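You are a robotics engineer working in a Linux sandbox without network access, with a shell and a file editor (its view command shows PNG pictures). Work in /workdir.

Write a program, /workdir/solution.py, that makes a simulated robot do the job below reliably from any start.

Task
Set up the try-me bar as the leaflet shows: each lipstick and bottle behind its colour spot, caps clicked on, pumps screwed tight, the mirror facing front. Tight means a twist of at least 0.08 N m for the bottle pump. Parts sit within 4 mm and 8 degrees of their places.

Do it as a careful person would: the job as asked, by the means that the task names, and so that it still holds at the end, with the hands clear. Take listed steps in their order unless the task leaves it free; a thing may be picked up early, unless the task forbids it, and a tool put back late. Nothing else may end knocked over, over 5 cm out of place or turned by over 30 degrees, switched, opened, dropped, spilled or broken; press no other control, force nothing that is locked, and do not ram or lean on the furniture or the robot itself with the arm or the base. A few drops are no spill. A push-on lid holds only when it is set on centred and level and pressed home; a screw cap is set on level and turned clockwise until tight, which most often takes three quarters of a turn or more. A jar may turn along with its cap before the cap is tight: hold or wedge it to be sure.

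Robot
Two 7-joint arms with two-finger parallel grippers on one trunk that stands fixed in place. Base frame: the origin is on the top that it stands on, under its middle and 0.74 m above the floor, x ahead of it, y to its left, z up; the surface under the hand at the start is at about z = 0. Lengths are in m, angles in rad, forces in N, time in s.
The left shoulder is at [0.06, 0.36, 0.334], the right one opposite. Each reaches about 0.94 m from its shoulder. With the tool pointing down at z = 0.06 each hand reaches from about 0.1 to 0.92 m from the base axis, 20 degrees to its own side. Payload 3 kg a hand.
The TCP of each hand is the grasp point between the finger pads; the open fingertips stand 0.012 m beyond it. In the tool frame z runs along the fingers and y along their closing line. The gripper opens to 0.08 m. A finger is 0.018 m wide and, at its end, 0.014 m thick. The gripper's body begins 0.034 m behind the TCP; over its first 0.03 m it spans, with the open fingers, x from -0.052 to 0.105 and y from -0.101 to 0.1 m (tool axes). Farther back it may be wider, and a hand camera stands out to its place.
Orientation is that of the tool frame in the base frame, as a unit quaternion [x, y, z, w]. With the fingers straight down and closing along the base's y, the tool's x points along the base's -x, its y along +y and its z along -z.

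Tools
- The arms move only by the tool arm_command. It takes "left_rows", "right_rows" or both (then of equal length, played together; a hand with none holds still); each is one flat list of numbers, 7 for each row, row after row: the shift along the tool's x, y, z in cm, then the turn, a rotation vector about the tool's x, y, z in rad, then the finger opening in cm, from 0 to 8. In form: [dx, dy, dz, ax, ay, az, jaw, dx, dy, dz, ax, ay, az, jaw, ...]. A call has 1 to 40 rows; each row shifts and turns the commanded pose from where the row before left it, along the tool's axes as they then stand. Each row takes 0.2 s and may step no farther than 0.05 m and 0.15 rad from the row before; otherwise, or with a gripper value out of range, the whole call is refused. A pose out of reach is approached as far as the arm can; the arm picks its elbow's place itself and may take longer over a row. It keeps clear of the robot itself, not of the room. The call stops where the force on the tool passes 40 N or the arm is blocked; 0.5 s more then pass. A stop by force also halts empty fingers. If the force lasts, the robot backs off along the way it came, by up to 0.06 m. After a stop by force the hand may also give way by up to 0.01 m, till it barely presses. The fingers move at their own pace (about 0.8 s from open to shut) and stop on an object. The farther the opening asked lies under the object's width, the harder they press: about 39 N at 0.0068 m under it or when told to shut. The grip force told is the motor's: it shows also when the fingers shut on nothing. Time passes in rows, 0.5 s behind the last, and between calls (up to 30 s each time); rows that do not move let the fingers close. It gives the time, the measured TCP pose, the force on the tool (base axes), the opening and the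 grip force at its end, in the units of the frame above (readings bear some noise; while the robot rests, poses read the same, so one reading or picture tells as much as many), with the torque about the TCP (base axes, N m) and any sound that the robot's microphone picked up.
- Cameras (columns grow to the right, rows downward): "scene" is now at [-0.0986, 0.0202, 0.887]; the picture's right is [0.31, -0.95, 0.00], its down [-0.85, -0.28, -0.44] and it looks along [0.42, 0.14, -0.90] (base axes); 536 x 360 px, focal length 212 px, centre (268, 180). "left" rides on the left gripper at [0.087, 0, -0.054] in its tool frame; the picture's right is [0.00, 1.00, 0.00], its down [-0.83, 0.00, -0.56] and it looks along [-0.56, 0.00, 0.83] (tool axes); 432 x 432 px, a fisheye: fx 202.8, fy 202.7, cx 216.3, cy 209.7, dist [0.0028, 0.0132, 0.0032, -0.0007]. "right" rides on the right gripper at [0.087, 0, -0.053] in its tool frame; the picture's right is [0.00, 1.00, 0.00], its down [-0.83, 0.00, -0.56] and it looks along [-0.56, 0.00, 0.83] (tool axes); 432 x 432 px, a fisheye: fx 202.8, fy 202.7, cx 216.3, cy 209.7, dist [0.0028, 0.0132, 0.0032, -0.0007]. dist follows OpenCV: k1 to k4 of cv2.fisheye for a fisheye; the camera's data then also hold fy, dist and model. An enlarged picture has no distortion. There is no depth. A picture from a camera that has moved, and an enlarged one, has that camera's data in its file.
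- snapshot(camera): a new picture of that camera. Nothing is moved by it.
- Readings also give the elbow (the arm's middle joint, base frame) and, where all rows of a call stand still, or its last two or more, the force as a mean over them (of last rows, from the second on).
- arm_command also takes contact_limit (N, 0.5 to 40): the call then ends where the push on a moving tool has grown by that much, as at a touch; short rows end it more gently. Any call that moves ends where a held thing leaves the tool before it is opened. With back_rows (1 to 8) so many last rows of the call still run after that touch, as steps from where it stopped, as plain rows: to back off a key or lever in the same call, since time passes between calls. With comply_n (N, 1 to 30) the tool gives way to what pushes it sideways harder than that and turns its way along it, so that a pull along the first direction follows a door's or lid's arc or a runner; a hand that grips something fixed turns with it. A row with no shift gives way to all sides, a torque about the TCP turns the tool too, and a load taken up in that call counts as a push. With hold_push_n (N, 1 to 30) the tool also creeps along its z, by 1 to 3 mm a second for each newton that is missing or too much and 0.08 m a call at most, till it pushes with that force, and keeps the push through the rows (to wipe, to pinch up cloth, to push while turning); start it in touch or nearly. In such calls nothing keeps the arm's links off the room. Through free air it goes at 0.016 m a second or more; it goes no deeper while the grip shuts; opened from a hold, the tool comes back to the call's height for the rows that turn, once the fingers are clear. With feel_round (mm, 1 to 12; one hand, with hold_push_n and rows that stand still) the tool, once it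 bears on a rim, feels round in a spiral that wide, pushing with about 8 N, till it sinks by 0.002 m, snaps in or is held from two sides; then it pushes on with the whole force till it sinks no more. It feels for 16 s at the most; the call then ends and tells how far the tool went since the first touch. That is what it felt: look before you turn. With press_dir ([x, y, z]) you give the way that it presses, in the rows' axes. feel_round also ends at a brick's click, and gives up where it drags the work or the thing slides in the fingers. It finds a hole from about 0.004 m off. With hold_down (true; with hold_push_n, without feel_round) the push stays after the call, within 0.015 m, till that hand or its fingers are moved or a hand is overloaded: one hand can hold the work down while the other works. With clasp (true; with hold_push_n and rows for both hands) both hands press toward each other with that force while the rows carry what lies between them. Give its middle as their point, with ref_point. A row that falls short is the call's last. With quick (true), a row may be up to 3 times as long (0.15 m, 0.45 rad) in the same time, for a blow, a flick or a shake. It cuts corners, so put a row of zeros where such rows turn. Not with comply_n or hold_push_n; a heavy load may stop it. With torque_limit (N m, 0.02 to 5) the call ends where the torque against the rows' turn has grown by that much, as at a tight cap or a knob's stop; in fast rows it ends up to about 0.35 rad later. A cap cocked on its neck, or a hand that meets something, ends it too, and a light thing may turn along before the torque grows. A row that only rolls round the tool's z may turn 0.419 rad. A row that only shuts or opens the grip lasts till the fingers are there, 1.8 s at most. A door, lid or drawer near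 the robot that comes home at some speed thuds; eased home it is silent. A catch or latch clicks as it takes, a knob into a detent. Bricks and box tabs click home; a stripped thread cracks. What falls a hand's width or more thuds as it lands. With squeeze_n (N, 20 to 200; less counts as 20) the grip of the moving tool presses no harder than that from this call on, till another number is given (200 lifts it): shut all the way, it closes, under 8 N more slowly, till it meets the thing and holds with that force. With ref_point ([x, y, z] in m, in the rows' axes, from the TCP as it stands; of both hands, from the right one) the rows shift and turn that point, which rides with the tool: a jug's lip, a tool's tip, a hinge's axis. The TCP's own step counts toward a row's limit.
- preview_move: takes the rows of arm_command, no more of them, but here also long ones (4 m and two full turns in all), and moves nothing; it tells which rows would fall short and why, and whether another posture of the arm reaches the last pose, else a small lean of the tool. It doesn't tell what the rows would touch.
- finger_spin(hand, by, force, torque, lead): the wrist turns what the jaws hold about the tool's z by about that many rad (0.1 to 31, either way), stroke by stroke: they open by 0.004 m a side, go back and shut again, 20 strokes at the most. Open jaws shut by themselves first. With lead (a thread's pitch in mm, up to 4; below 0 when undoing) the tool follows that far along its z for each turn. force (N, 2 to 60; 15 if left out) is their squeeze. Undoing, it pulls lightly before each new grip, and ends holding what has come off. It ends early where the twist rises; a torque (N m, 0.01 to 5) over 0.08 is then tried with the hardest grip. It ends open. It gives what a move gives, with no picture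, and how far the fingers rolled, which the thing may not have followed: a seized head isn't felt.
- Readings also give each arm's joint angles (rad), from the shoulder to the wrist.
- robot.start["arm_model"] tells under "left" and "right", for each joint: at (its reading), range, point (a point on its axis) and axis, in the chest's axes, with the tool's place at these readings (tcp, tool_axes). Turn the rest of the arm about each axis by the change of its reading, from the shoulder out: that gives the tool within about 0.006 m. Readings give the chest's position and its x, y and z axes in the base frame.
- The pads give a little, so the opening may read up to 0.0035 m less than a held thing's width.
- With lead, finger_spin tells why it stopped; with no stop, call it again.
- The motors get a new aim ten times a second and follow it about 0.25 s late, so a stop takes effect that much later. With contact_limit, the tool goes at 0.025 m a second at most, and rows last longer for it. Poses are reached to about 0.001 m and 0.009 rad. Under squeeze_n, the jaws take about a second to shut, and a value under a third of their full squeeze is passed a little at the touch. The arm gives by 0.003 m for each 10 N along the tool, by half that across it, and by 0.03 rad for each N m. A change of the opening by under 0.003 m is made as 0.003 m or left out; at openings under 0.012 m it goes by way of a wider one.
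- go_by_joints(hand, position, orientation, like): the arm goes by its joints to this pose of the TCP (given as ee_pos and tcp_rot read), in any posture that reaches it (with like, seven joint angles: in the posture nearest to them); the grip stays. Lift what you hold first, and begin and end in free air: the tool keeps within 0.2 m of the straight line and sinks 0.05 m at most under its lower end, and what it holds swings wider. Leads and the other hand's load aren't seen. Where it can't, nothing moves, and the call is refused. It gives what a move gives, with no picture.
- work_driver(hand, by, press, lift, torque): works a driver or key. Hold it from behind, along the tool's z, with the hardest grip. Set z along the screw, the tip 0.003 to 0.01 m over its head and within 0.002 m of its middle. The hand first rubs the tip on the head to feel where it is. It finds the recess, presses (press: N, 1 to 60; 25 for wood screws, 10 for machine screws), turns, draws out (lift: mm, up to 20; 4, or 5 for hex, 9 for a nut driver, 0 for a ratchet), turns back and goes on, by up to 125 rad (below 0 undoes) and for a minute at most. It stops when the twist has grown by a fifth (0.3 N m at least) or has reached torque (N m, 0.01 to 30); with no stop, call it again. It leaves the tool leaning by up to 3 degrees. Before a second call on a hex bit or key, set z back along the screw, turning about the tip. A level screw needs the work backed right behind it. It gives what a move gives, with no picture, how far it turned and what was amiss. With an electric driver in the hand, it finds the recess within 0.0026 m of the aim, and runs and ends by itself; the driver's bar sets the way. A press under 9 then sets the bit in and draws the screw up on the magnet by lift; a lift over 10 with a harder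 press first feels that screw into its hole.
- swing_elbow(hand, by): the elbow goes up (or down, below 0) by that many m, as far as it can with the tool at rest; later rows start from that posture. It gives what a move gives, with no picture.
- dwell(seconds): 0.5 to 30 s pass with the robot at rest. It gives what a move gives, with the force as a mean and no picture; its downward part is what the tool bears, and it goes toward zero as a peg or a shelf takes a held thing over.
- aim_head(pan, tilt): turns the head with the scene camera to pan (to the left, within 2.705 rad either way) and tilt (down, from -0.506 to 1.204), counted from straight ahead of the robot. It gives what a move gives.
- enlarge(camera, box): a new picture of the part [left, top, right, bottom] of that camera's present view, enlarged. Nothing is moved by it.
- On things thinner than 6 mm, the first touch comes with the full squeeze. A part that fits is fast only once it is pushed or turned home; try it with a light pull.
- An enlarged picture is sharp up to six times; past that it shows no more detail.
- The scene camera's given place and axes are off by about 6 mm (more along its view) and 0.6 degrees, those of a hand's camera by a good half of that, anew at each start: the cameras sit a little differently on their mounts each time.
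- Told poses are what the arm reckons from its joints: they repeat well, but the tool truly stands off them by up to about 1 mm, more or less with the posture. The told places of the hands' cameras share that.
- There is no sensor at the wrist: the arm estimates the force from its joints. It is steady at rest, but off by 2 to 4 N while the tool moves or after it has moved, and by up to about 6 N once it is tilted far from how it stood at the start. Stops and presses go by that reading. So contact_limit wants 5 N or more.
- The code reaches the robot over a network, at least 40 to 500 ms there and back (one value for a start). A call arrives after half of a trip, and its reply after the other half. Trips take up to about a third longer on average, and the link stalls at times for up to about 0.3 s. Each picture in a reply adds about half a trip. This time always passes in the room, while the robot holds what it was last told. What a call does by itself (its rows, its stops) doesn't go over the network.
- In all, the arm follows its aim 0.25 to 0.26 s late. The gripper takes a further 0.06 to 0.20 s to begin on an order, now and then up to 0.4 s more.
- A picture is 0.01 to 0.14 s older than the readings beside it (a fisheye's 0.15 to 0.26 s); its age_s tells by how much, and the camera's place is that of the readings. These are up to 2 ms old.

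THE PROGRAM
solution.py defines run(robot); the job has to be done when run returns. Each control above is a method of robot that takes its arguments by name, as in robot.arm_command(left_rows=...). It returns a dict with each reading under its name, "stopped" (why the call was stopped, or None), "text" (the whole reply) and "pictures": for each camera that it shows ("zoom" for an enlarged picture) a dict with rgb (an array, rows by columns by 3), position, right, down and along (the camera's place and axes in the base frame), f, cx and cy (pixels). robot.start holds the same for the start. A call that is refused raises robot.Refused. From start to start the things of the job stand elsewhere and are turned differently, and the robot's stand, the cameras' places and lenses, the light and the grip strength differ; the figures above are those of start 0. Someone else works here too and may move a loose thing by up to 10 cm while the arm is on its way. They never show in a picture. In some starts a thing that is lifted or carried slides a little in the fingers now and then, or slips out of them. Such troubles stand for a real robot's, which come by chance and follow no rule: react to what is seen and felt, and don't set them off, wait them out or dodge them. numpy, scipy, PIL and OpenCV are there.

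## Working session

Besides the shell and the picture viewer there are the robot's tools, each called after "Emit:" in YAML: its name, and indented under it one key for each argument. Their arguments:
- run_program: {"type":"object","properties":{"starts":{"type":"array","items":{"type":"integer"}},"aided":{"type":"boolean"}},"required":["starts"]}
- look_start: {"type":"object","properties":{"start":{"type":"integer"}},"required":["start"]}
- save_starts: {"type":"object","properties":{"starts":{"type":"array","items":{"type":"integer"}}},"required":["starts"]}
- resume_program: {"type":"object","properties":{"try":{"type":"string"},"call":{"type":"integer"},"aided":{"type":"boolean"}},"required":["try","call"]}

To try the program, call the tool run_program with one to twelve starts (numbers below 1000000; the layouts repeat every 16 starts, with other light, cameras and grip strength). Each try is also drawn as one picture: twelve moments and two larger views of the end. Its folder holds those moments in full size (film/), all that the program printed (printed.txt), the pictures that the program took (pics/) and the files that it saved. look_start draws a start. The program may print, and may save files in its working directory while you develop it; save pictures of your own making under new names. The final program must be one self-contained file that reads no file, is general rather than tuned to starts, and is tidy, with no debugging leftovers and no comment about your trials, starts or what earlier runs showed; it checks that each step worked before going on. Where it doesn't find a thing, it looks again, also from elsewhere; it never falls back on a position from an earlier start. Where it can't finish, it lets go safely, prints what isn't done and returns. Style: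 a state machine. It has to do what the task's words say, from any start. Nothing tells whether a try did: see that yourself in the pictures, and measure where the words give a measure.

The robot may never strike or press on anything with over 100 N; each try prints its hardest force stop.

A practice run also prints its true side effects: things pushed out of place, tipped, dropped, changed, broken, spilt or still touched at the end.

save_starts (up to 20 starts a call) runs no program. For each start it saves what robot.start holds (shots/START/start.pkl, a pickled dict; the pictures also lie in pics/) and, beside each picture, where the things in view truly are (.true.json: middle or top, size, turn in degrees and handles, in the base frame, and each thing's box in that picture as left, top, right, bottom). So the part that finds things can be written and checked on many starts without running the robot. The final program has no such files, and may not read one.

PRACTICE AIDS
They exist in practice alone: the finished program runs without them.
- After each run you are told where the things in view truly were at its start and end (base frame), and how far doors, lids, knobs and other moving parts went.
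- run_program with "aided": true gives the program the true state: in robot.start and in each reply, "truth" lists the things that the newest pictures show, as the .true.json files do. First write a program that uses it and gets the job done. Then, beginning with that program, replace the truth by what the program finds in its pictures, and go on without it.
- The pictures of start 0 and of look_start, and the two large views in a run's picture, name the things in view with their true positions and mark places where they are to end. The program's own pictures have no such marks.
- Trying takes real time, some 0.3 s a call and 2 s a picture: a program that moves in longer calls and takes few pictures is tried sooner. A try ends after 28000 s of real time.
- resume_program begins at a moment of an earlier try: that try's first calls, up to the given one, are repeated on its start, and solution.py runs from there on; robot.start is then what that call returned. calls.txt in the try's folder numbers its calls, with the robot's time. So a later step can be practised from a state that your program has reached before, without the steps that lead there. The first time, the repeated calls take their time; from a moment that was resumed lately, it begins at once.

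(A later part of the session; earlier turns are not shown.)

```bash
cd /workdir; cat src/p3*.py src/p4*.py
```

```text
# ---------------------------------------------------------------- the robot

DOWN = pose(turn=(0, np.pi, 0))
CAMERA_MOUNT = pose((0.087, 0, -0.0535), (0, -0.595, 0)) @ upright(yaw=np.pi / 2)
WIDE_OPEN, FINGERTIPS = 0.08, np.array([9, 14.5, 12]) * MM
ROW_LIMIT, INMOST_BEARING = 40, 1.2
WRIST_BEHIND, WRIST_ASIDE, WRIST_NEAREST, WRIST_FARTHEST, WRIST_TWIST = 0.207, 0.088, 0.306, 0.76, 2.65
UNDER_WRIST = np.array([(x, y, 0.8 * max(np.hypot(x, y) - 0.08, 0) - 0.06) for x, y, _ in spread_over(0.18, 0.03)])
PLAIN_POSE, PLAIN_JOINTS = upright(0.48, 0, 0.45) @ DOWN, np.array([0, -0.25, 0, 2.05, 0, 1.35, 0])
TALL_POSE, TALL_JOINTS = upright(0.449, 0, 0.72) @ DOWN, np.array([0, 0, 0, 1.0, 0, 2.14, 0])
STAND = Shape([Round(106, 0, 50), Block(150, 56, 40, 125), Block(150, 56, 80, 300, x=-150)]), np.eye(4)
COLUMN = Shape([Round(190, 0, 410), Block(150, 196, 0, 140, x=-75)])


class Setback(Exception):
    """A step did not go as planned; the job takes stock and tries again."""


@functools.lru_cache
def hand_shape(opening):
    """The gripper, open by so many mm, with its camera and the wrist, in the tool's frame."""
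    fingers = [Block(width, outer - inner, low, high, y=side * (opening + outer + inner) / 2)
               for side in (-1, 1)
               for width, inner, outer, low, high in ((18, 0, 15, -7, 12), (20, 6, 21, -15, -7), (21, 9, 27, -34, -15))]
    return Shape([*fingers, Block(46, 206, -55, -34)],
                 soft=[Block(64, 206, -110, -55), Block(28, 34, -91, -50, x=-42), Block(40, 32, -90, -60, x=93),
                       Block(18, 32, -60, -52, x=91), Block(50, 14, -105, -72, x=55), Block(50, 180, -165, -110),
                       Round(112, -290, -110)])


def limb(a, b, thickness):
    """The shape and the pose of a link that runs from the point a to the point b."""
    way, cap = unit(b - a), 0.4 * thickness
    return (Shape([Round(thickness, -cap, norm(b - a) / MM + cap)]),
            pose(a, unit(np.cross((0, 0, 1), way)) * np.arccos(way[2])))


def steps_between(A, B, stride, swing=0.0):
    """The poses along the straight way from A to B, which turns by swing about the vertical."""
    turn = turn_of(inverse(A) @ upright(yaw=-swing) @ B)
    n = int(max(norm(B[:3, 3] - A[:3, 3]) / stride, (norm(turn) + abs(swing)) / (4 * stride))) + 1
    start, shift = A[:3, 3], (B - A)[:3, 3]
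    return [pose(start + shift * share, (0, 0, swing * share)) @ pose(-start) @ A @ pose(turn=turn * share)
            for share in np.arange(1, n + 1) / n]


def drawn_up(T, by):
    """The tool's pose T, lifted by this height along the faces of its pads."""
    up = np.array([0, 0, 1]) - T[2, 1] * T[:3, 1]
    return pose(by * up / up[2]) @ T


class Camera:
    """One of the robot's cameras. mend corrects its told pose; white is the table's colour in it."""

    def __init__(self, robot, name):
        self.robot, self.name = robot, name
        self.whole = robot.snapshot(camera=name)["pictures"][name]
        self.mend, self.white = np.eye(4), np.full(3, 180.0)

    def enlarge(self, *groups):
        """One view from an enlarged picture of each group of pixels."""
        size, pictures = np.array(self.whole["rgb"].shape[1::-1]), []
        for pixels in groups:
            low = np.clip(pixels.min(0), 0, size - 24)
            box = [float(v) for v in (*low, *np.clip(pixels.max(0), low + 24, size))]
            pictures.append(self.robot.enlarge(camera=self.name, box=box)["pictures"]["zoom"])
        return View(stitched(pictures) if len(pictures) > 1 else pictures[0], self.mend, self.white)


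class Rig:
    """The robot with its newest readings, what it has heard, its two arms and its scene camera.

    wall is the pose of the wall ahead, which counts as out of reach till it has been seen.
    """

    def __init__(self, robot):
        self.robot, self.heard, self.wall = robot, "", upright(2.0)
        self.readings = robot.aim_head(pan=0.1, tilt=1.08)
        self.camera = Camera(robot, "scene")
        self.arms = [Arm(self, "left"), Arm(self, "right")]

    def act(self, control, **arguments):
        self.readings = getattr(self.robot, control)(**arguments)
        self.heard += self.readings["text"].partition("heard:")[2].partition("\n")[0]
        return self.readings

    def look(self, *groups):
        """A view of these groups of points from the scene camera, which knows what the robot hides."""
        whole = View(self.camera.whole, self.camera.mend, self.camera.white)
        view = self.camera.enlarge(*(whole.project(points) for points in groups))
        return view.behind([STAND, *(part for arm in self.arms for part in arm.body())])


class Arm:
    """One arm with its gripper and camera; aim is the pose and jaw the opening that it was last told.

    doubts lists the poses that it had trouble with, each with the cost of trying it again.
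    """

    def __init__(self, rig, side):
        self.rig, self.side = rig, side
        self.sign = 1 if side == "left" else -1
        self.shoulder = np.array([0.06, 0.36 * self.sign, 0.334])
        self.column = COLUMN, upright(*self.shoulder[:2])
        self.camera = Camera(rig.robot, side)
        self.aim, self.jaw, self.doubts = self.tool, WIDE_OPEN, []

    def reading(self, name):
        return np.array(self.rig.readings[f"{self.side}_{name}"])

    @property
    def tool(self):
        return pose(self.reading("ee_pos"), Rotation.from_quat(self.reading("tcp_rot")).as_rotvec())

    @property
    def opening(self):
        return float(self.reading("opening"))

    @property
    def holding(self):
        return self.jaw == 0 and self.opening > 2 * MM

    def body(self):
        elbow, wrist = self.reading("elbow"), apply(self.tool, (0, 0, -WRIST_BEHIND))
        return [self.column, limb(self.shoulder, elbow, 220), limb(elbow, wrist, 220),
                (hand_shape(round(self.opening / MM)), self.tool)]

    def posture(self, T):
        """The wrist's distance and bearing from the shoulder, and its twist from the middle of its range."""
        x, y = (T[..., k, 3] - WRIST_BEHIND * T[..., k, 2] - self.shoulder[k] for k in (0, 1))
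        bearing, heading = np.arctan2(y, x), np.arctan2(-T[..., 0, 1], T[..., 1, 1])
        return np.hypot(x, y), bearing, wrapped(heading - bearing + self.sign * np.pi / 4)

    def wall_room(self, T):
        """The room to spare between the wall and the wrist, which needs more of it as the hand leans."""
        return self.rig.wall[0, 3] - T[..., 0, 3] + WRIST_BEHIND * T[..., 0, 2] - 0.07 - 0.1 * norm(T[..., :2, 2])

    def underside(self, T):
        """The low points of the wrist and the forearm, which hang the lower the more the fingers point outward."""
        bearing, along = self.posture(T)[1], T[:3, 2]
        out = np.array([np.cos(bearing), np.sin(bearing), 0])
        sag = 0.1 * norm(along[:2]) * np.clip(0.35 + along @ out / 0.3, -0.5, 1)
        back = unit((out @ along) * along - out) * (1, 1, 0)
        points = apply(T, (0, 0, -WRIST_BEHIND)) + WRIST_ASIDE * back - (0, 0, sag) + UNDER_WRIST
        return points[points[:, 2] < 0.15]

    def within_reach(self, T):
        """The pose T, moved away from the shoulder or the wall if it is too near to them."""
        distance, bearing, _ = self.posture(T)
        T = upright(*max(WRIST_NEAREST + MM - distance, 0) * np.array([np.cos(bearing), np.sin(bearing)])) @ T
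        hand_room = self.rig.wall[0, 3] - apply(T, hand_shape(0).skin(20 * MM))[:, 0].max() - 28 * MM
        return upright(min(self.wall_room(T) - MM, hand_room, 0)) @ T

    def route(self, start, goal, level, stride):
        """The poses on the way up to the level, across round the shoulder, and down to the goal."""
        A, B = (raised(T, max(level - T[2, 3], 0)) for T in (start, goal))
        across = steps_between(A, B, stride, sum(self.posture(B)[1:]) - sum(self.posture(A)[1:]))
        path = [start, A, A, *map(self.within_reach, across[:-1]), B, B, goal, goal]
        return [T for pair in zip(path, path[1:]) for T in steps_between(*pair, 1.05 * stride)]

    def rows(self, poses):
        rows = []
        for A, B in zip([self.aim, *poses], poses):
            step = inverse(A) @ B
            rows += [*step[:3, 3] * 100, *turn_of(step), self.jaw * 100]
        return {f"{self.side}_rows": [float(v) for v in rows]}

    def reaches(self, poses):
        """Whether the arm could follow these poses."""
        return "every row is in reach" in self.rig.robot.preview_move(**self.rows(poses[:ROW_LIMIT]))["text"]

    def play(self, poses, **options):
        """Plays one row for each pose. Returns the reply; the aim follows where the arm stopped short."""
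        held = self.holding
        reply = self.rig.act("arm_command", **self.rows(poses), **options)
        miss = inverse(poses[-1]) @ self.tool
        short = norm(miss[:3, 3]) > 2.5 * MM or norm(turn_of(miss)) > 0.025
        self.aim = self.tool if short or reply["stopped"] else poses[-1]
        if held and (not self.holding or "left the tool" in str(reply["stopped"])):
            raise Setback(f"the {self.side} hand has lost what it held")
        return reply

    def follow(self, poses):
        """Moves through free air."""
        for first in range(0, len(poses), ROW_LIMIT):
            stretch = poses[first:first + ROW_LIMIT]
            stopped = self.play(stretch)["stopped"]
            miss = inverse(stretch[-1]) @ self.tool
            if stopped or norm(miss[:3, 3]) > 12 * MM or norm(turn_of(miss)) > 0.05:
                raise Setback(f"the {self.side} arm did not get there ({stopped or 'out of reach'})")

    def move(self, goal):
        self.follow([*steps_between(self.aim, goal, 0.025), goal])

    def round_shoulder(self, bearing):
        return upright(*self.shoulder[:2], 0, bearing)

    def take_posture(self, bearing, T, joints):
        """Goes by the joints to the pose T and about these joint angles, both turned to this bearing."""
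        T, joints = self.round_shoulder(bearing) @ T, joints - self.sign * bearing * np.eye(7)[0]
        if np.abs(self.reading("joint angles") - joints).max() > 0.2:
            stopped = self.rig.act("go_by_joints", hand=self.side, position=T[:3, 3].tolist(), like=joints.tolist(),
                                   orientation=Rotation.from_matrix(T[:3, :3]).as_quat().tolist())["stopped"]
            self.aim = self.tool
            if stopped:
                raise Setback(f"the {self.side} arm did not get round ({stopped})")

    def swing(self, bearing):
        """Lifts the hand high, straight up or else on a slant, and swings it round the shoulder towards this
        bearing, in the arm's plain posture.

        An upper arm that has rolled far is stood upright first, as it then rolls back without swaying the hand.
        """
        now, bearing = (self.sign * max(self.sign * b, -INMOST_BEARING) for b in (self.posture(self.aim)[1], bearing))
        lifted = self.round_shoulder(now) @ PLAIN_POSE
        for level in (0.33, 0):
            if norm((self.aim - lifted)[:3, 3]) > 20 * MM and (level or self.aim[2, 3] < 0.3):
                with contextlib.suppress(Setback):
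                    self.follow(self.route(self.aim, lifted, level, 0.035))
        if self.aim[2, 3] < 0.19:
            raise Setback(f"the {self.side} hand does not get up")
        roll = self.reading("joint angles")[2]
        if abs(roll) > 1.5:
            with contextlib.suppress(self.rig.robot.Refused):
                self.take_posture(now, TALL_POSE, TALL_JOINTS + 0.85 * roll * np.array([-1, 0, 1, 0, 0, 0, 0]))
        for step in np.linspace(now, bearing, int(abs(bearing - now) / 1.4) + 2)[1:]:
            self.take_posture(step, PLAIN_POSE, PLAIN_JOINTS)

    def park(self):
        self.swing(1.6 * self.sign)

    def settle(self, goal, point=(0, 0, 0)):
        """Moves to the goal, then nudges the tool till this point of it is where the goal puts it."""
        self.move(goal)
        for _ in range(4):
            miss = inverse(self.tool) @ goal
            if norm((apply(miss, point) - point) * (1, 1, 0.5)) < 0.4 * MM and norm(turn_of(miss)) < 0.01:
                break
            self.play([self.aim @ pose(0.8 * miss[:3, 3], 0.8 * turn_of(miss))])
        self.aim = goal

    def feel_down(self, depth, force):
        """Goes down by depth or till the push has grown by force."""
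        goal = (raised if self.holding else drawn_up)(self.aim, -depth)
        self.play(steps_between(self.aim, goal, max(2 * MM, depth / 35)), contact_limit=force)

    def sink_to(self, level, beyond=0.0):
        """Goes gently down to the level, and beyond, unless it bears on something. Returns how far it is short."""
        for force in (6, 9):
            if self.tool[2, 3] > level + 2 * MM:
                self.feel_down(self.aim[2, 3] - level + beyond, force)
        return self.tool[2, 3] - level

    def grip(self, opening, squeeze=200):
        self.jaw = min(opening, WIDE_OPEN)
        self.rig.act("arm_command", **self.rows([self.aim] * 2), squeeze_n=squeeze)

    def look(self, points):
        """A view of these points from the hand's camera, which knows what the robot hides."""
        lens, q = self.camera.whole, apply(inverse(self.tool @ CAMERA_MOUNT @ self.camera.mend), points)
        angle = np.minimum(np.arctan2(norm(q[:, :2]), q[:, 2]), 0.9)
        bent = angle * np.polyval([*lens["dist"][::-1], 1], angle ** 2)
        view = self.camera.enlarge(unit(q[:, :2]) * bent[:, None] * lens["f"] + (lens["cx"], lens["cy"]))
        return view.behind([STAND, self.column, (Shape(hand_shape(round(self.opening / MM)).drawn), self.tool)])


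# ---------------------------------------------------------------- the things of the job

@dataclass(eq=False)
class Paint:
    """A colour: its hue and the hue's spread in degrees, and the range of its depth."""
    hue: float
    spread: float
    palest: float
    deepest: float

    def matches(self, view, points):
        hue, depth = view.colours(points)
        beyond = depth - depth.clip(self.palest, self.deepest)
        return np.exp(-(wrapped(hue - self.hue, 360) / self.spread) ** 4 - (beyond / 0.04) ** 2)


class Speckle:
    """The look of a bundle of swabs: light, colourless and full of fine detail."""

    @staticmethod
    def matches(view, points):
        around = view.project(points)[..., None, :] + spread_over(4, 4)[:, :2]
        light = (sample(view.rgb, around) / view.white).mean((-2, -1)) > 0.35
        return (sample(view.detail, around).min(-1) / 0.04 - 0.7).clip(0, 1) * light * (view.colours(points)[1] < 0.1)


class Shade:
    """The look of clear plastic: colourless, and a little darker than the table all round it."""

    @staticmethod
    def matches(view, points):
        ring = circle(0, 0, 0, 26 * MM, 12 * MM)[0]
        inside, around = (sample(view.tone, view.project(points[..., None, :] + r)).mean(-1) for r in (ring / 5, ring))
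        darker = np.percentile(around, 40, -1) - inside.mean(-1)
        return (darker / 0.05).clip(0, 1) * (darker < 0.45) * (view.colours(points)[1] < 0.16)


@dataclass(eq=False)
class Kind:
    """A sort of thing. stance is its pose over its place on the table; standing so, it shows its paint between
    the heights painted (mm). However it lies, it shows the paint badge at the points badged.

    The fingers hold it by its width, with squeeze (N) at most: from above at one of the heights grips (mm),
    from the side at one of the heights waists. On its side, it leans by the angle lying.
    """
    name: str
    shape: Shape
    stance: np.ndarray = None
    paint: Paint = None
    painted: tuple = ()
    badge: Paint = None
    badged: np.ndarray = None
    width: float = 0.0
    grips: tuple = ()
    waists: tuple = ()
    squeeze: float = 200
    lying: float = 90 * DEG


def on_axis(*heights):
    return np.outer(heights, (0, 0, MM))


BAR_TOP = 32
GOLD = Paint(77, 9, 0.5, 1.4)
LIPSTICK_COLUMNS, BOTTLE_COLUMNS = (-99, -33, 33, 99), (-112, -46)
SPOTS = ([Round(21.5, BAR_TOP, BAR_TOP, x, -56) for x in LIPSTICK_COLUMNS]
         + [Round(18.6, BAR_TOP, BAR_TOP, x, 8) for x in BOTTLE_COLUMNS])
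SPOT_PLACES = np.array([spot.middle for spot in SPOTS])
LIPSTICK_SHAPE = Shape([Block(19.1, 19.1, 0, 35.8), Round(15, 35.8, 50.6)], soft=[Round(12.5, 50.6, 71)],
                       period=np.pi / 2)
BULLET = on_axis(55, 60, 65)
BOTTLE_SHAPE = Shape([Block(36, 36, 0, 61.6), Round(18, 61.6, 72.7)], [Round(11.7, 72.7, 72.7)],
                     period=np.pi / 2, step=2 * MM)
DIP_TUBE = Round(4, -48, 0)
PUMP_SHAPE = Shape([Round(24.7, 0, 19.5), Round(15.4, 26.3, 39), DIP_TUBE], soft=[Round(9, 19.5, 26.3)], period=0)
MIRROR_GLASS = Block(61.8, 0, 27.7, 120.7, y=-3)
MIRROR_SIDES = np.array([(x, 0, z) for x in (-33.5, 33.5) for z in (2, 42, 82, 122.5)]) * MM
MIRROR_FACE = np.array([(x, 0, z) for x in range(-20, 21, 10) for z in (8, 14, 20, 40, 55, 70, 85, 105, 111, 117)]) * MM

BAR = Kind("bar", Shape([], [*SPOTS, Block(290, 144, BAR_TOP, BAR_TOP)], [Block(290, 144, 0, BAR_TOP)], step=3 * MM))
LEAFLET = Kind("leaflet", Shape([], [Block(420, 297, 0, 0, y=148.5)], [Block(420, 297, -40, 0, y=148.5)], step=8 * MM),
               pose((0, 0, 4 * MM), (60 * DEG, 0, 0)))
HOLDER = Kind("pump holder", Shape([Block(110, 50, 0, 56)], period=np.pi, step=4 * MM), upright())
REST = Kind("mirror rest", Shape([Block(96, 50, 0, 22)], period=np.pi, step=4 * MM), upright())
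BOTTLES = [Kind(f"{name} bottle", BOTTLE_SHAPE, upright(), paint, (48, 62), replace(paint, palest=0.83 * paint.palest),
                np.concatenate([on_axis(66, 68, 70, 71), corners_of((-15, -15, 3), (15, 15, 59)) * MM]),
                width=36 * MM, grips=(54, 60, 64), waists=(46, 28))
           for name, paint in (("buff", Paint(62, 8, 0.3, 0.48)), ("pecan", Paint(62, 7, 0.56, 0.8)))]
LIPSTICKS = [Kind(f"{name} lipstick", LIPSTICK_SHAPE, upright(), paint, (8, 66), paint, on_axis(18, 5, 31, 55, 64),
                  width=19.5 * MM, grips=(41,), waists=(31, 14))
             for name, paint in (("ruby", Paint(26, 12, 0.55, 1.7)), ("coral", Paint(51, 9, 0.62, 1.4)),
                                 ("petal", Paint(5, 15, 0.3, 0.52)), ("plum", Paint(-32, 22, 0.17, 0.8)))]
PUMP = Kind("pump", PUMP_SHAPE, upright(z=56 * MM), GOLD, (3, 17), GOLD, on_axis(10, 4, 16),
            width=25 * MM, grips=(14.5, 17.5, 21), waists=(12, 3, -32), lying=93 * DEG)
MIRROR = Kind("mirror", Shape([Block(69.6, 6, 0, 124.6)], [MIRROR_GLASS], period=np.pi, step=4 * MM, slotted=True),
              pose((0, 0, 4 * MM), (-3 * DEG, 0, 0)), Paint(7, 16, 0.13, 0.33), (122, 125), Paint(5, 22, 0.11, 0.42),
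              np.concatenate([on_axis(12, 122.5), MIRROR_SIDES]), width=6 * MM, grips=(110, 116), waists=(98, 66, 34))
POT = Kind("swab pot", Shape([Round(36.2, 1, 57.6)], [Round(33, 57.6, 57.6)], [Round(30, 57.6, 78)], 0),
           upright(), Speckle, (64, 76), Speckle, on_axis(69),
           width=36 * MM, grips=(51, 58), waists=(48, 28), squeeze=25)
CAP = Kind("cap", Shape([Round(21, 0, 40.8)], [Round(21, 5.5, 5.5)], period=0),
           upright(), Shade, (8, 36), Paint(75, 9, 0.3, 1.4),
           np.concatenate([on_axis(3), circle(0, 0, 3 * MM, 9.5 * MM, 10 * MM)[0]]),
           width=20.5 * MM, grips=(32, 40), waists=(32, 16), squeeze=25)
CAPPED_SHAPE = Shape([Block(19.1, 19.1, 0, 35.8), Round(21, 36, 76.8)], [Round(21, 41.5, 41.5)], period=np.pi / 2)
CAPPED = {kind: replace(kind, name=f"capped {kind.name}", shape=CAPPED_SHAPE, painted=(8, 33),
                        badged=on_axis(18, 5, 31), width=CAP.width, grips=(68, 76), waists=(31, 56, 14),
                        squeeze=CAP.squeeze)
          for kind in LIPSTICKS}
WALL = Shape([], [Block(0, 200, 0, 0, y=y) for y in range(-400, 500, 200)], [Block(20, 1500, 500, 500, x=10)],
             step=8 * MM)
OTHER_DISPLAYS = Shape([Block(240, 200, 300, 300, x=-120, y=y) for y in (-580, 720)])
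MIRROR_FOOT, MIRROR_CORNERS = (Shape([], [Block(0, 4, z, z, x) for z in levels for x in (-34.8, 34.8)],
                                     MIRROR.shape.solids, step=0.3 * MM) for levels in ([0], [0, 124.6]))
MIRROR_IN_REST = Shape([Block(69, 6, 18, 125), Block(96, 50, -4, 18)], step=4 * MM)
PUMP_SEATS = (-32 * MM, 32 * MM)
```

```bash
cd /workdir; cat src/p5*.py
```

```text
# ---------------------------------------------------------------- finding things

CELL = 5 * MM
TABLE_TOP = np.dstack(np.meshgrid(np.arange(0.06, 0.72, CELL), np.arange(-0.58, 0.62, CELL), 0.0))
WHOLE_TOP = np.dstack(np.meshgrid(np.arange(-0.06, 0.72, CELL), np.arange(-0.58, 0.62, CELL), 0.0))
ROOM = TABLE_TOP[:, :, None] + on_axis(0.1, *range(12, 130, 15))
NEARBY = np.array(list(itertools.product(np.arange(-4, 5) * 2.5 * MM, repeat=3)))
ALIKE_AGAIN, ALIKE, ALIKE_FALLEN, ALIKE_PERHAPS, ALIKE_STILL = 0.52, 0.42, 0.36, 0.28, 0.12


def peaks(response, apart, floor, most):
    """The rows and the columns of the highest local maxima."""
    rows, columns = np.nonzero((response >= cv2.dilate(response, disc(apart))) & (response > floor))
    order = np.argsort(-response[rows, columns])[:most]
    return rows[order], columns[order]


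def find_bar(view):
    """The bar's pose, from its pattern of bright spots on black, or None."""
    cell, low, high = 2 * MM, TABLE_TOP[0, 0], TABLE_TOP[-1, -1]
    grid = np.dstack(np.meshgrid(np.arange(low[0], high[0], cell), np.arange(low[1], high[1], cell), BAR_TOP * MM))
    plan = sample(view.tone, view.project(grid)).max(-1)
    spotty = (cv2.erode(plan, disc(3)) - cv2.dilate(plan, disc(8) - np.pad(disc(7), 1))).clip(0)
    near_spot = np.minimum(cv2.dilate(spotty, disc(2)), 0.3)
    best, most = None, 1.3
    for a, b in itertools.permutations(grid[peaks(blurred(spotty, 1.5), 5, 0.02, 40)][:, :2], 2):
        if abs(norm(b - a) - norm(SPOT_PLACES[3] - SPOT_PLACES[0])) < 10 * MM:
            T = upright(*(a + b) / 2, yaw=np.arctan2(*(b - a)[::-1])) @ upright(y=-SPOT_PLACES[0, 1])
            score = sample(near_spot, (apply(T, SPOT_PLACES) - low)[:, :2] / cell).sum()
            if score > most:
                best, most = T, score
    return None if best is None else fit_resting([view], BAR.shape, best, 4 * MM)


def find_leaflet(view):
    guesses = [upright(0.5, 0, 0, yaw * DEG) @ LEAFLET.stance for yaw in range(-114, -65, 2)]
    T = search_edges([view], LEAFLET.shape, guesses, spread_over(0.3, 6 * MM, (0.6, 0, 0)), 3 * MM)
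    return fit_edges([view], LEAFLET.shape, T, reaches=(6, 4, 2))


def find_wall(view, leaflet):
    """The pose of the wall, from its foot line; if that does not show, it may be right behind the leaflet."""
    nearest, view = upright(LEAFLET.shape.around(leaflet, 0)[:, 0].max()), view.behind([(LEAFLET.shape, leaflet)])
    T = search_edges([view], WALL, [nearest], np.outer(np.arange(-5, 100), (2 * MM, 0, 0)), 2 * MM)
    T = fit_edges([view], WALL, T, (1, 0, 0, 0, 0, 1), (4, 3))
    return T @ upright(-6 * MM) if outline_share([view], WALL, T) > 0.5 else nearest


def spots_seen(view, bar, reach):
    """The bar's spots that the view shows clearly: the place of each on the bar, and its pixel."""
    bar = fit_resting([view], BAR.shape, bar, 2 * reach)
    for spot in (Shape([spot], period=0) for spot in SPOTS):
        T = fit_resting([view], spot, bar, reach)
        if outline_share([view], spot, T) > 0.55:
            yield spot.middle, view.project(apply(T, spot.middle))


def calibrate(camera, views, bar, doubt):
    """Mends the camera, and its views, from the bar's spots. Returns the bar's pose, which may be off by doubt."""
    def bar_at(x):
        return bar @ upright(x[6], x[7], 0, x[8])

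    def misses(x):
        for view in views:
            view.camera = view.told @ pose(x[:3], x[3:6])
        off = [(view.project(apply(bar_at(x), spot)) - pixel) * view.pixel(apply(bar, spot)) / (0.3 * MM)
               for view, spot, pixel in sights]
        return np.concatenate([x[:3] / (6 * MM), x[3:6] / (0.6 * DEG), x[6:] / doubt, *off])

    best = np.zeros(9)
    for reach in (15 * MM, 6 * MM, 3 * MM):
        sights = [(view, *sight) for view in views for sight in spots_seen(view, bar_at(best), reach)]
        best = least_squares(misses, best, x_scale=MM, loss="soft_l1", f_scale=reach / MM).x
        met = (norm(misses(best)[9:].reshape(-1, 2)) < 3).sum()
    if met < 3.5 * len(views):
        raise Setback(f"the {camera.name} camera does not show the bar well enough")
    colours = np.concatenate([view.rgb[::4, ::4].reshape(-1, 3) for view in views])
    camera.mend = pose(best[:3], best[3:6])
    camera.white[:] = np.median(colours[colours.sum(1) > np.median(colours.sum(1))], 0)
    return bar_at(best)


def spot_order(views, bar, kinds, spots):
    """The kinds in the order of the spots that have their colours."""
    spots = apply(bar, spots)
    matches = [sum(kind.paint.matches(view, spots) * view.shows(spots) for view in views) for kind in kinds]
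    return [kinds[k] for k in linear_sum_assignment(np.log(np.transpose(matches) + 1e-9), maximize=True)[1]]


def painted_places(views, kind):
    """The places on the table over which the views agree that this kind's paint shows."""
    levels, paint, most = np.linspace(*kind.painted, 4) * MM + kind.stance[2, 3], kind.paint, 40
    found, count = np.zeros((2, *TABLE_TOP.shape[:2]))
    for view, level in itertools.product(views, levels):
        framed = view.frames(TABLE_TOP + (0, 0, level))
        found[framed] += paint.matches(view, TABLE_TOP[framed] + (0, 0, level))
        count += framed
    return TABLE_TOP[peaks(blurred(found / (count + len(levels) / 2), 1), 5, 0.06, most)]


def likeness(views, kind, T):
    """How well the views bear out that a thing of this kind has about the pose T, from 0 to 1."""
    share = np.mean([outline_share([view], kind.shape, fit_edges([view], kind.shape, T, reaches=(2, 1)))
                     for view in views])
    if kind.paint is None:
        return share
    axis = apply(T, np.outer(np.linspace(*kind.painted, 12), (0, 0, MM)))
    faces = [axis + 0.35 * kind.width * unit(np.cross(np.cross(T[:3, 2], view.eye - axis), T[:3, 2])) for view in views]
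    return share * np.sqrt(0.1 + 1.8 * np.mean([kind.paint.matches(*pair) for pair in zip(views, faces)]))


def right_way_round(views, T, before, bias=1.0):
    """Of the four poses in which the mirror fills the same room as in the pose T, the one that puts its glass
    where the views show it; in doubt, the one that is turned least from the pose before."""
    def score(T):
        total = bias * np.sum(T[:3, :3] * before[:3, :3]) / 4
        for view in views:
            behind = unit(view.eye - (T @ middle)[:3, 3]) @ T[:3, 1]
            face = apply(T @ upright(y=np.copysign(MIRROR.width / 2, behind)), MIRROR_FACE)
            pink = (behind > 0) | (MIRROR_GLASS.distance(MIRROR_FACE) > 5 * MM)
            total += behind ** 2 * view.shows(face) * (2 * pink - 1) @ (MIRROR.badge.matches(view, face) - 0.5)
        return total

    middle = pose(MIRROR.shape.middle)
    return max([T, *(T @ middle @ pose(turn=np.pi * axis) @ inverse(middle) for axis in np.eye(3))], key=score)


def fit_held_edge_on(view, T):
    """The pose of the held mirror in a view in which only its corners tell where it is in its plane."""
    T = fit_edges([view], MIRROR.shape, T, (0, 1, 0, 0, 0, 0), (1.5, 1))
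    shifts = spread_over(8 * MM, 0.5 * MM, T[:3, 0], T[:3, 2]) - (0, 0, 7.5 * MM)
    cornered = search_edges([view], MIRROR_CORNERS, [T], shifts, 0.5 * MM)
    slid = (T - cornered)[2, 3]
    T = fit_edges([view], MIRROR.shape, raised(cornered, slid * (slid < 2 * MM)), (0, 1, 0, 1, 0, 1), FINE)
    return fit_edges([view], MIRROR_FOOT, T, (1, 0, 0, 0, 0, 0), (2.5, 1))


@functools.lru_cache
def attitudes(kind):
    """The ways in which a fallen thing may be turned, as poses that put its first badged point at the origin."""
    rolls = np.arange(0, max(kind.shape.period - DEG, DEG), (15 if kind is MIRROR else 30) * DEG)
    leans = np.arange(0, 136 if kind in BOTTLES else 181, 15) * DEG
    return [upright(yaw=yaw) @ pose(turn=(lean, 0, 0)) @ upright(yaw=roll) @ pose(-kind.badged[0])
            for lean, roll in itertools.product(leans, rolls)
            for yaw in np.linspace(0, 2 * np.pi, max(round(28 * np.sin(lean)), 1), endpoint=False)]


def fallen_guesses(views, kind, room, votes, lead):
    """The likeliest poses of a thing whose badge shows near the lead, going by the votes over the room."""
    shape, cell = kind.shape, room[1, 0, 0, 0] - room[0, 0, 0, 0]
    stride = round(norm(shape.high - shape.low) / (25 * cell))
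    votes = ndimage.maximum_filter(votes, 3 if stride > 1 else 1)
    near = norm(room - lead) < max(np.ptp(kind.badged, axis=0)) + 25 * MM
    near &= ndimage.maximum_filter(votes, 9) > 0.5 * votes[near].max()
    anchors = room[::stride, ::stride, ::stride][near[::stride, ::stride, ::stride]]
    shares, guesses = [], []
    for T in attitudes(kind):
        cells = np.int32((apply(T, kind.badged) + anchors[:, None] - room[0, 0, 0]) / cell + 0.5)
        foot = anchors[:, 2] + apply(T, shape.skin(6 * MM))[:, 2].min()
        share = votes[tuple(cells.clip(0, np.array(votes.shape) - 1).T)].mean(0)
        shares.append(share * (foot > -stride * cell) * (foot < 62 * MM))
    least = 0.7 * np.max(shares, initial=0)
    for T, share in zip(attitudes(kind), shares):
        best = [k for k in np.argsort(-share)[:400] if share[k] > least]
        if best:
            scores = edge_scores(views, shape, pose(anchors[best[0]]) @ T, anchors[best] - anchors[best[0]],
                                 max(stride * cell / 2, 1.2 * MM)) * np.sqrt(share[best])
            guesses.append((scores.max(), pose(anchors[best][scores.argmax()]) @ T))
    return [T for _, T in sorted(guesses, key=lambda guess: -guess[0])[:16]]


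def settled(kind, T, slant):
    """The pose T, tipped as on level ground if that takes less than this slant, and put down on the table,
    the rest or the bar if it is near one."""
    shape, sides = kind.shape, [T @ upright(yaw=k * np.pi / 2) @ pose(turn=(0, kind.lying, 0)) for k in range(4)]
    steepest = max((side[:3, 2] for side in (T, -T, *sides)), key=lambda axis: axis[2])
    if steepest[2] > np.cos(slant):
        middle = pose(apply(T, shape.middle))
        T = middle @ pose(turn=np.cross(steepest, (0, 0, 1))) @ inverse(middle) @ T
    foot = apply(T, shape.skin(2 * MM))[:, 2].min()
    levels = 0, MIRROR.stance[2, 3] * shape.wobbles(T), REST.shape.high[2], BAR.shape.high[2]
    rise = min((level - foot for level in levels), key=abs)
    return raised(T, rise) if abs(rise) < 5 * MM else T


def fit_fallen(views, kind, T, before):
    """Fits a thing that had the pose before, and may now lie any way. Returns its likeness and its pose."""
    def share(T):
        return np.mean([outline_share([view], shape, T) for view in views])

    shape = kind.shape
    T = search_edges(views, shape, [T], NEARBY, 1.5 * MM)
    for k, reach in enumerate(np.geomspace(norm(shape.high - shape.low) / (16 * MM), 0.6, 8)):
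        T = fit_edges(views, shape, T, (1, 1, 1, 1, 1, shape.period > 0), [reach], T @ pose(shape.middle))
        if kind is MIRROR and k % 3 == 1:
            T = right_way_round(views, T, before)
    if shape.period == 0:
        T = T @ upright(yaw=np.arctan2(T[2, 1], T[2, 0]))
    for slant, play in ((12 * DEG, 0), (4 * DEG, 2.5 * MM)):
        level = fit_edges(views, shape, settled(kind, T, slant), reaches=(4, 2.5, *FINE) if kind is MIRROR else FINE)
        if share(level) > share(T) - 0.05 or np.abs(apply(level - T, shape.corners)[:, 2]).max() < play:
            T = level
            break
    badge = np.mean([kind.badge.matches(view, apply(T, kind.badged)) for view in views])
    alike = share(T) * np.sqrt(min(1.5 * badge, 0.7 + 0.4 * badge))
    if lean_of(T) < 4 * DEG:
        alike = max(alike, likeness(views, kind, T) * ALIKE_FALLEN / ALIKE_AGAIN)
    sunk = -apply(T, shape.skin(2 * MM))[:, 2].min(initial=0)
    return alike * (sunk < 4 * MM), raised(T, sunk)


@dataclass(eq=False)
class Thing:
    """A thing on the table. While it is lost or in a hand, its pose is None and trace is its last pose.

    moves counts how often it was moved aside, fumbles how often a hand failed on it, and misses how often
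    it was sought in vain, at the false_leads.
    """
    kind: Kind
    pose: np.ndarray = None
    trace: np.ndarray = None
    moves: int = 0
    fumbles: int = 0
    misses: int = 0
    false_leads: tuple = ()

    def lose(self):
        if self.pose is not None:
            self.pose, self.trace = None, self.pose

    @property
    def fallen(self):
        erect = lean_of(self.pose) < (10 if self.kind.shape.slotted else 7) * DEG
        return not erect or abs(self.pose[2, 3] - self.kind.stance[2, 3]) > 5 * MM


class Table:
    """What is known to be where, and the room that other, unknown things take up."""

    def __init__(self):
        self.things = [Thing(kind) for kind in (BAR, LEAFLET, *BOTTLES[::-1], *LIPSTICKS, HOLDER, PUMP, PUMP,
                                                MIRROR, REST, POT, CAP, CAP, CAP, CAP)]
        self.bar, self.leaflet = self.things[:2]
        self.uneven, self.cluttered, self.clutter = None, None, np.zeros((0, 3))

    def known(self, kind):
        return [thing for thing in self.things if thing.kind is kind and thing.pose is not None]

    def lost(self, kind):
        return [thing for thing in self.things if thing.kind is kind and thing.pose is None]

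    def screens(self, *but):
        return [(thing.kind.shape, thing.pose) for thing in self.things if thing.pose is not None and thing not in but]

    def fits(self, thing, T):
        """Whether the other things leave room for this thing's middle in the pose T."""
        shape = thing.kind.shape
        core = apply(T, shape.solids[0].middle)
        return all(other.distance(apply(inverse(at), core)) > 0.6 * shape.solids[0].half.min()
                   for other, at in self.screens(thing)) or thing.kind in (MIRROR, REST)

    def showing(self, views, thing, T):
        """The sharpest few views that would show most of the thing in the pose T."""
        shape = thing.kind.shape.solids[0]
        body = apply(T, corners_of(shape.middle - 0.7 * shape.half, shape.middle + 0.9 * shape.half))
        views = [view.behind(self.screens(thing)) for view in views
                 if view.frames(body).all() and view.pixel(body[0]) < 1.7 * MM]
        views = sorted((view for view in views if view.shows(body).sum() >= 4), key=lambda view: view.pixel(body[0]))
        return views[:3]

    def measure(self, views, thing, T, reach, turns=(0,)):
        """Looks for the thing near the pose T. Returns its likeness (None if hidden) and its pose."""
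        views = self.showing(views, thing, T)
        if not views:
            return None, T
        T = fit_resting(views, thing.kind.shape, T, reach, turns)
        seen = right_way_round(views, T, T) if thing.kind is MIRROR else T
        if seen[2, 2] < 0 and thing.trace is not None:
            return 0, T
        if seen[:3, 1] @ T[:3, 1] < 0:
            T = fit_resting(views, MIRROR.shape, upright(*T[:2, 3], 0, yaw_of(T) + np.pi) @ MIRROR.stance, 10 * MM)
        return likeness(views, thing.kind, T), T

    def share_seen(self, views, thing, T):
        """How much of the thing's outline the sharpest few views show near the pose T, the right way round.
        A lipstick's edges are faint against the bar, so the colour of its bullet counts as well."""
        kind, shape, screens = thing.kind, thing.kind.shape, self.screens(thing)
        views = [view.behind(screens) for view in views if view.frames(apply(T, shape.corners)).mean() > 0.7]
        views = [view for view in views if len(view.outline(shape, T)[0]) > 25]
        views.sort(key=lambda view: view.pixel(T[:3, 3]))
        if not views:
            return 0
        if kind is MIRROR:
            leaning = fit_resting(views[:3], shape, T, MM)
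            if right_way_round(views, leaning, T, bias=2.5) is not leaning:
                return 0
        share = np.mean([outline_share([view], shape, fit_resting([view], shape, T, MM)) for view in views[:3]])
        if kind in LIPSTICKS:
            share += 0.25 * np.mean([kind.paint.matches(view, apply(T, BULLET)) for view in views[:3]])
        return share

    def strange_room(self, views):
        """For each place and level, the share of the views that show something unknown there."""
        votes = np.zeros((*ROOM.shape[:-1], 2))
        for view in views:
            framed = view.frames(ROOM)
            votes[framed] += sample(view.behind(self.screens()).strange(), view.project(ROOM[framed]))
        return votes[..., 1] / (votes[..., 0] + 0.15)

    def guesses(self, views, thing):
        """Poses near which a lost thing may stand, likeliest first, each with a reach and turns to search."""
        kind, turns = thing.kind, np.arange(0, thing.kind.shape.period + DEG, 8 * DEG)
        if kind.paint is None and thing.trace is not None:
            yield thing.trace, 0.11, turns
        if kind is PUMP:
            for holder, seat in itertools.product(self.known(HOLDER), PUMP_SEATS):
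                yield holder.pose @ upright(seat) @ kind.stance, 5 * MM, turns
        elif kind is HOLDER:
            for place in painted_places(views, PUMP):
                yield pose(place), 44 * MM, turns
        elif kind is MIRROR:
            for place in painted_places(views, kind):
                T = pose(place) @ kind.stance
                near = [view for view in views if view.shows(apply(T, MIRROR_IN_REST.corners)).mean() > 0.6]
                yield fit_resting(near[:4], MIRROR_IN_REST, T, 48 * MM, np.arange(0, 360, 8) * DEG), 5 * MM, [0]
        elif kind is REST:
            for mirror in self.known(MIRROR):
                yield upright(*mirror.pose[:2, 3], 0, yaw_of(mirror.pose)), 5 * MM, [0]
        elif kind is CAP:
            filled = self.strange_room(views)[..., 1:4].mean(-1)
            for place in TABLE_TOP[peaks(blurred(filled, 1.4) - blurred(filled, 4), 4, 0.1, 40)]:
                yield pose(place), 14 * MM, turns
        else:
            for place in painted_places(views, kind):
                yield pose(place), 14 * MM, turns

    def search(self, views):
        """Looks all over the views for lost things that stand upright; a doubtful find is only a trace."""
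        for kind in dict.fromkeys(thing.kind for thing in self.things[2:] if thing.pose is None):
            lost = self.lost(kind)
            finds = (self.measure(views, lost[0], *guess) for guess in self.guesses(views, lost[0])
                     if self.fits(lost[0], guess[0]))
            finds = list(itertools.islice((find for find in finds if find[0] is not None), 2 + 3 * len(lost)))
            for alike, T in sorted(finds, key=lambda find: -find[0]):
                if lost and alike > ALIKE_PERHAPS and self.fits(lost[0], T):
                    thing = lost.pop()
                    thing.pose, least = T, ALIKE if thing.trace is None or kind.badge is None else ALIKE_AGAIN
                    if alike < least or thing.fumbles > 1:
                        thing.lose()

    def badge_votes(self, views, kind, points):
        """For each point, how well the views agree that this kind's badge shows there, on no known thing."""
        coloured = [*self.screens(self.bar, *self.known(REST), *self.known(HOLDER)), (Shape(SPOTS), self.bar.pose)]
        found, count = np.zeros((2, *points.shape[:-1]), np.float32)
        for view in views:
            framed = view.frames(points)
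            unexplained = sample(view.behind(coloured).unexplained(), view.project(points[framed]))
            found[framed] += unexplained * kind.badge.matches(view, points[framed])
            count[framed] += unexplained
        return (found - 0.5).clip(0) / (count + 0.5)

    def leads(self, views, thing):
        """The few points where a lost thing is likeliest to be."""
        room = WHOLE_TOP[:, :, None] + on_axis(*range(4, 85, 6))
        votes = ndimage.gaussian_filter(self.badge_votes(views, thing.kind, room), 0.7)
        traces = [] if thing.trace is None else [apply(thing.trace, thing.kind.shape.middle)]
        for trace in traces:
            votes /= 1 + (norm((room - trace)[..., :2]) / 0.4) ** 2
        for lead in thing.false_leads:
            votes *= 1 - 0.5 * np.exp(-(norm((room - lead)[..., :2]) / 0.07) ** 4)
        rows, columns = peaks(votes.max(-1), 10, 0.02, 3)
        return [*room[rows, columns, votes[rows, columns].argmax(-1)], *traces]

    def clear_share(self, thing, T):
        """The share of the thing's body that would lie outside of the other things in the pose T."""
        skin = apply(T, thing.kind.shape.solids[0].skin(6 * MM))
        clear = [shape.distance(apply(inverse(at), skin)) > -3 * MM for shape, at in self.screens(thing)]
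        return np.all(clear, 0).mean()

    def identify(self, views, thing, lead):
        """The likeness and the pose of a lost thing, whichever way it lies, from close views of the lead."""
        kind, half = thing.kind, norm(thing.kind.shape.high - thing.kind.shape.low)
        cell = max(half / 42, 2 * MM)
        ticks = [np.arange(low, high, cell) for low, high in zip((*lead[:2] - half, 0), (*lead[:2] + half, 0.14))]
        room = np.stack(np.meshgrid(*ticks, indexing="ij"), -1)
        votes, views = self.badge_votes(views, kind, room), [view.behind(self.screens()) for view in views]
        before = np.eye(4) if thing.trace is None else thing.trace
        finds = [fit_fallen(views, kind, T, before) for T in fallen_guesses(views, kind, room, votes, lead)]
        return max(((alike * self.clear_share(thing, T), T) for alike, T in finds),
                   key=lambda find: find[0], default=(0, None))

    def review(self, views, things, least):
        """Loses those of the things that the views should show, but show with less than this likeness."""
        for thing in things:
            showing = self.showing(views, thing, thing.pose)
            if showing and likeness(showing, thing.kind, thing.pose) < least:
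                thing.lose()

    def review_bar(self, views):
        """Finds the bar again if it has moved."""
        poses = itertools.chain([self.bar.pose], map(find_bar, views[::-1]))
        seen = (T for T in poses if T is not None and self.share_seen(views, self.bar, T) > 0.5)
        self.bar.pose = next(seen, self.bar.pose)

    def doubt(self, things):
        """Forgets what is the hardest to make out: the clutter, and how those of the things lie that have fallen."""
        self.cluttered = None
        for thing in things:
            if thing.fallen:
                thing.lose()

    def map_clutter(self, views):
        """Notes where the table is not plain, and the room that bulky unknown things take up, less what has
        become known since."""
        above = ROOM[:, :, 1:]
        if self.cluttered is None:
            strange = self.strange_room(views)
            self.uneven = ROOM[ndimage.binary_opening(strange[..., 0] > 0.5, np.ones((2, 1))), 0]
            self.cluttered = np.minimum.accumulate(strange[..., 1:] > 0.6, -1)
        filled = ndimage.binary_opening(self.cluttered, np.ones((4, 4, 1)))
        for shape, T in self.screens():
            filled[filled] = shape.distance(apply(inverse(T), above[filled])) > 25 * MM
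        bulky = ndimage.binary_opening(filled, np.ones((7, 7, 1)))
        self.cluttered = ndimage.binary_propagation(bulky, mask=filled)
        self.clutter = np.concatenate([self.uneven, above[self.cluttered] + (0, 0, 15 * MM)])
```

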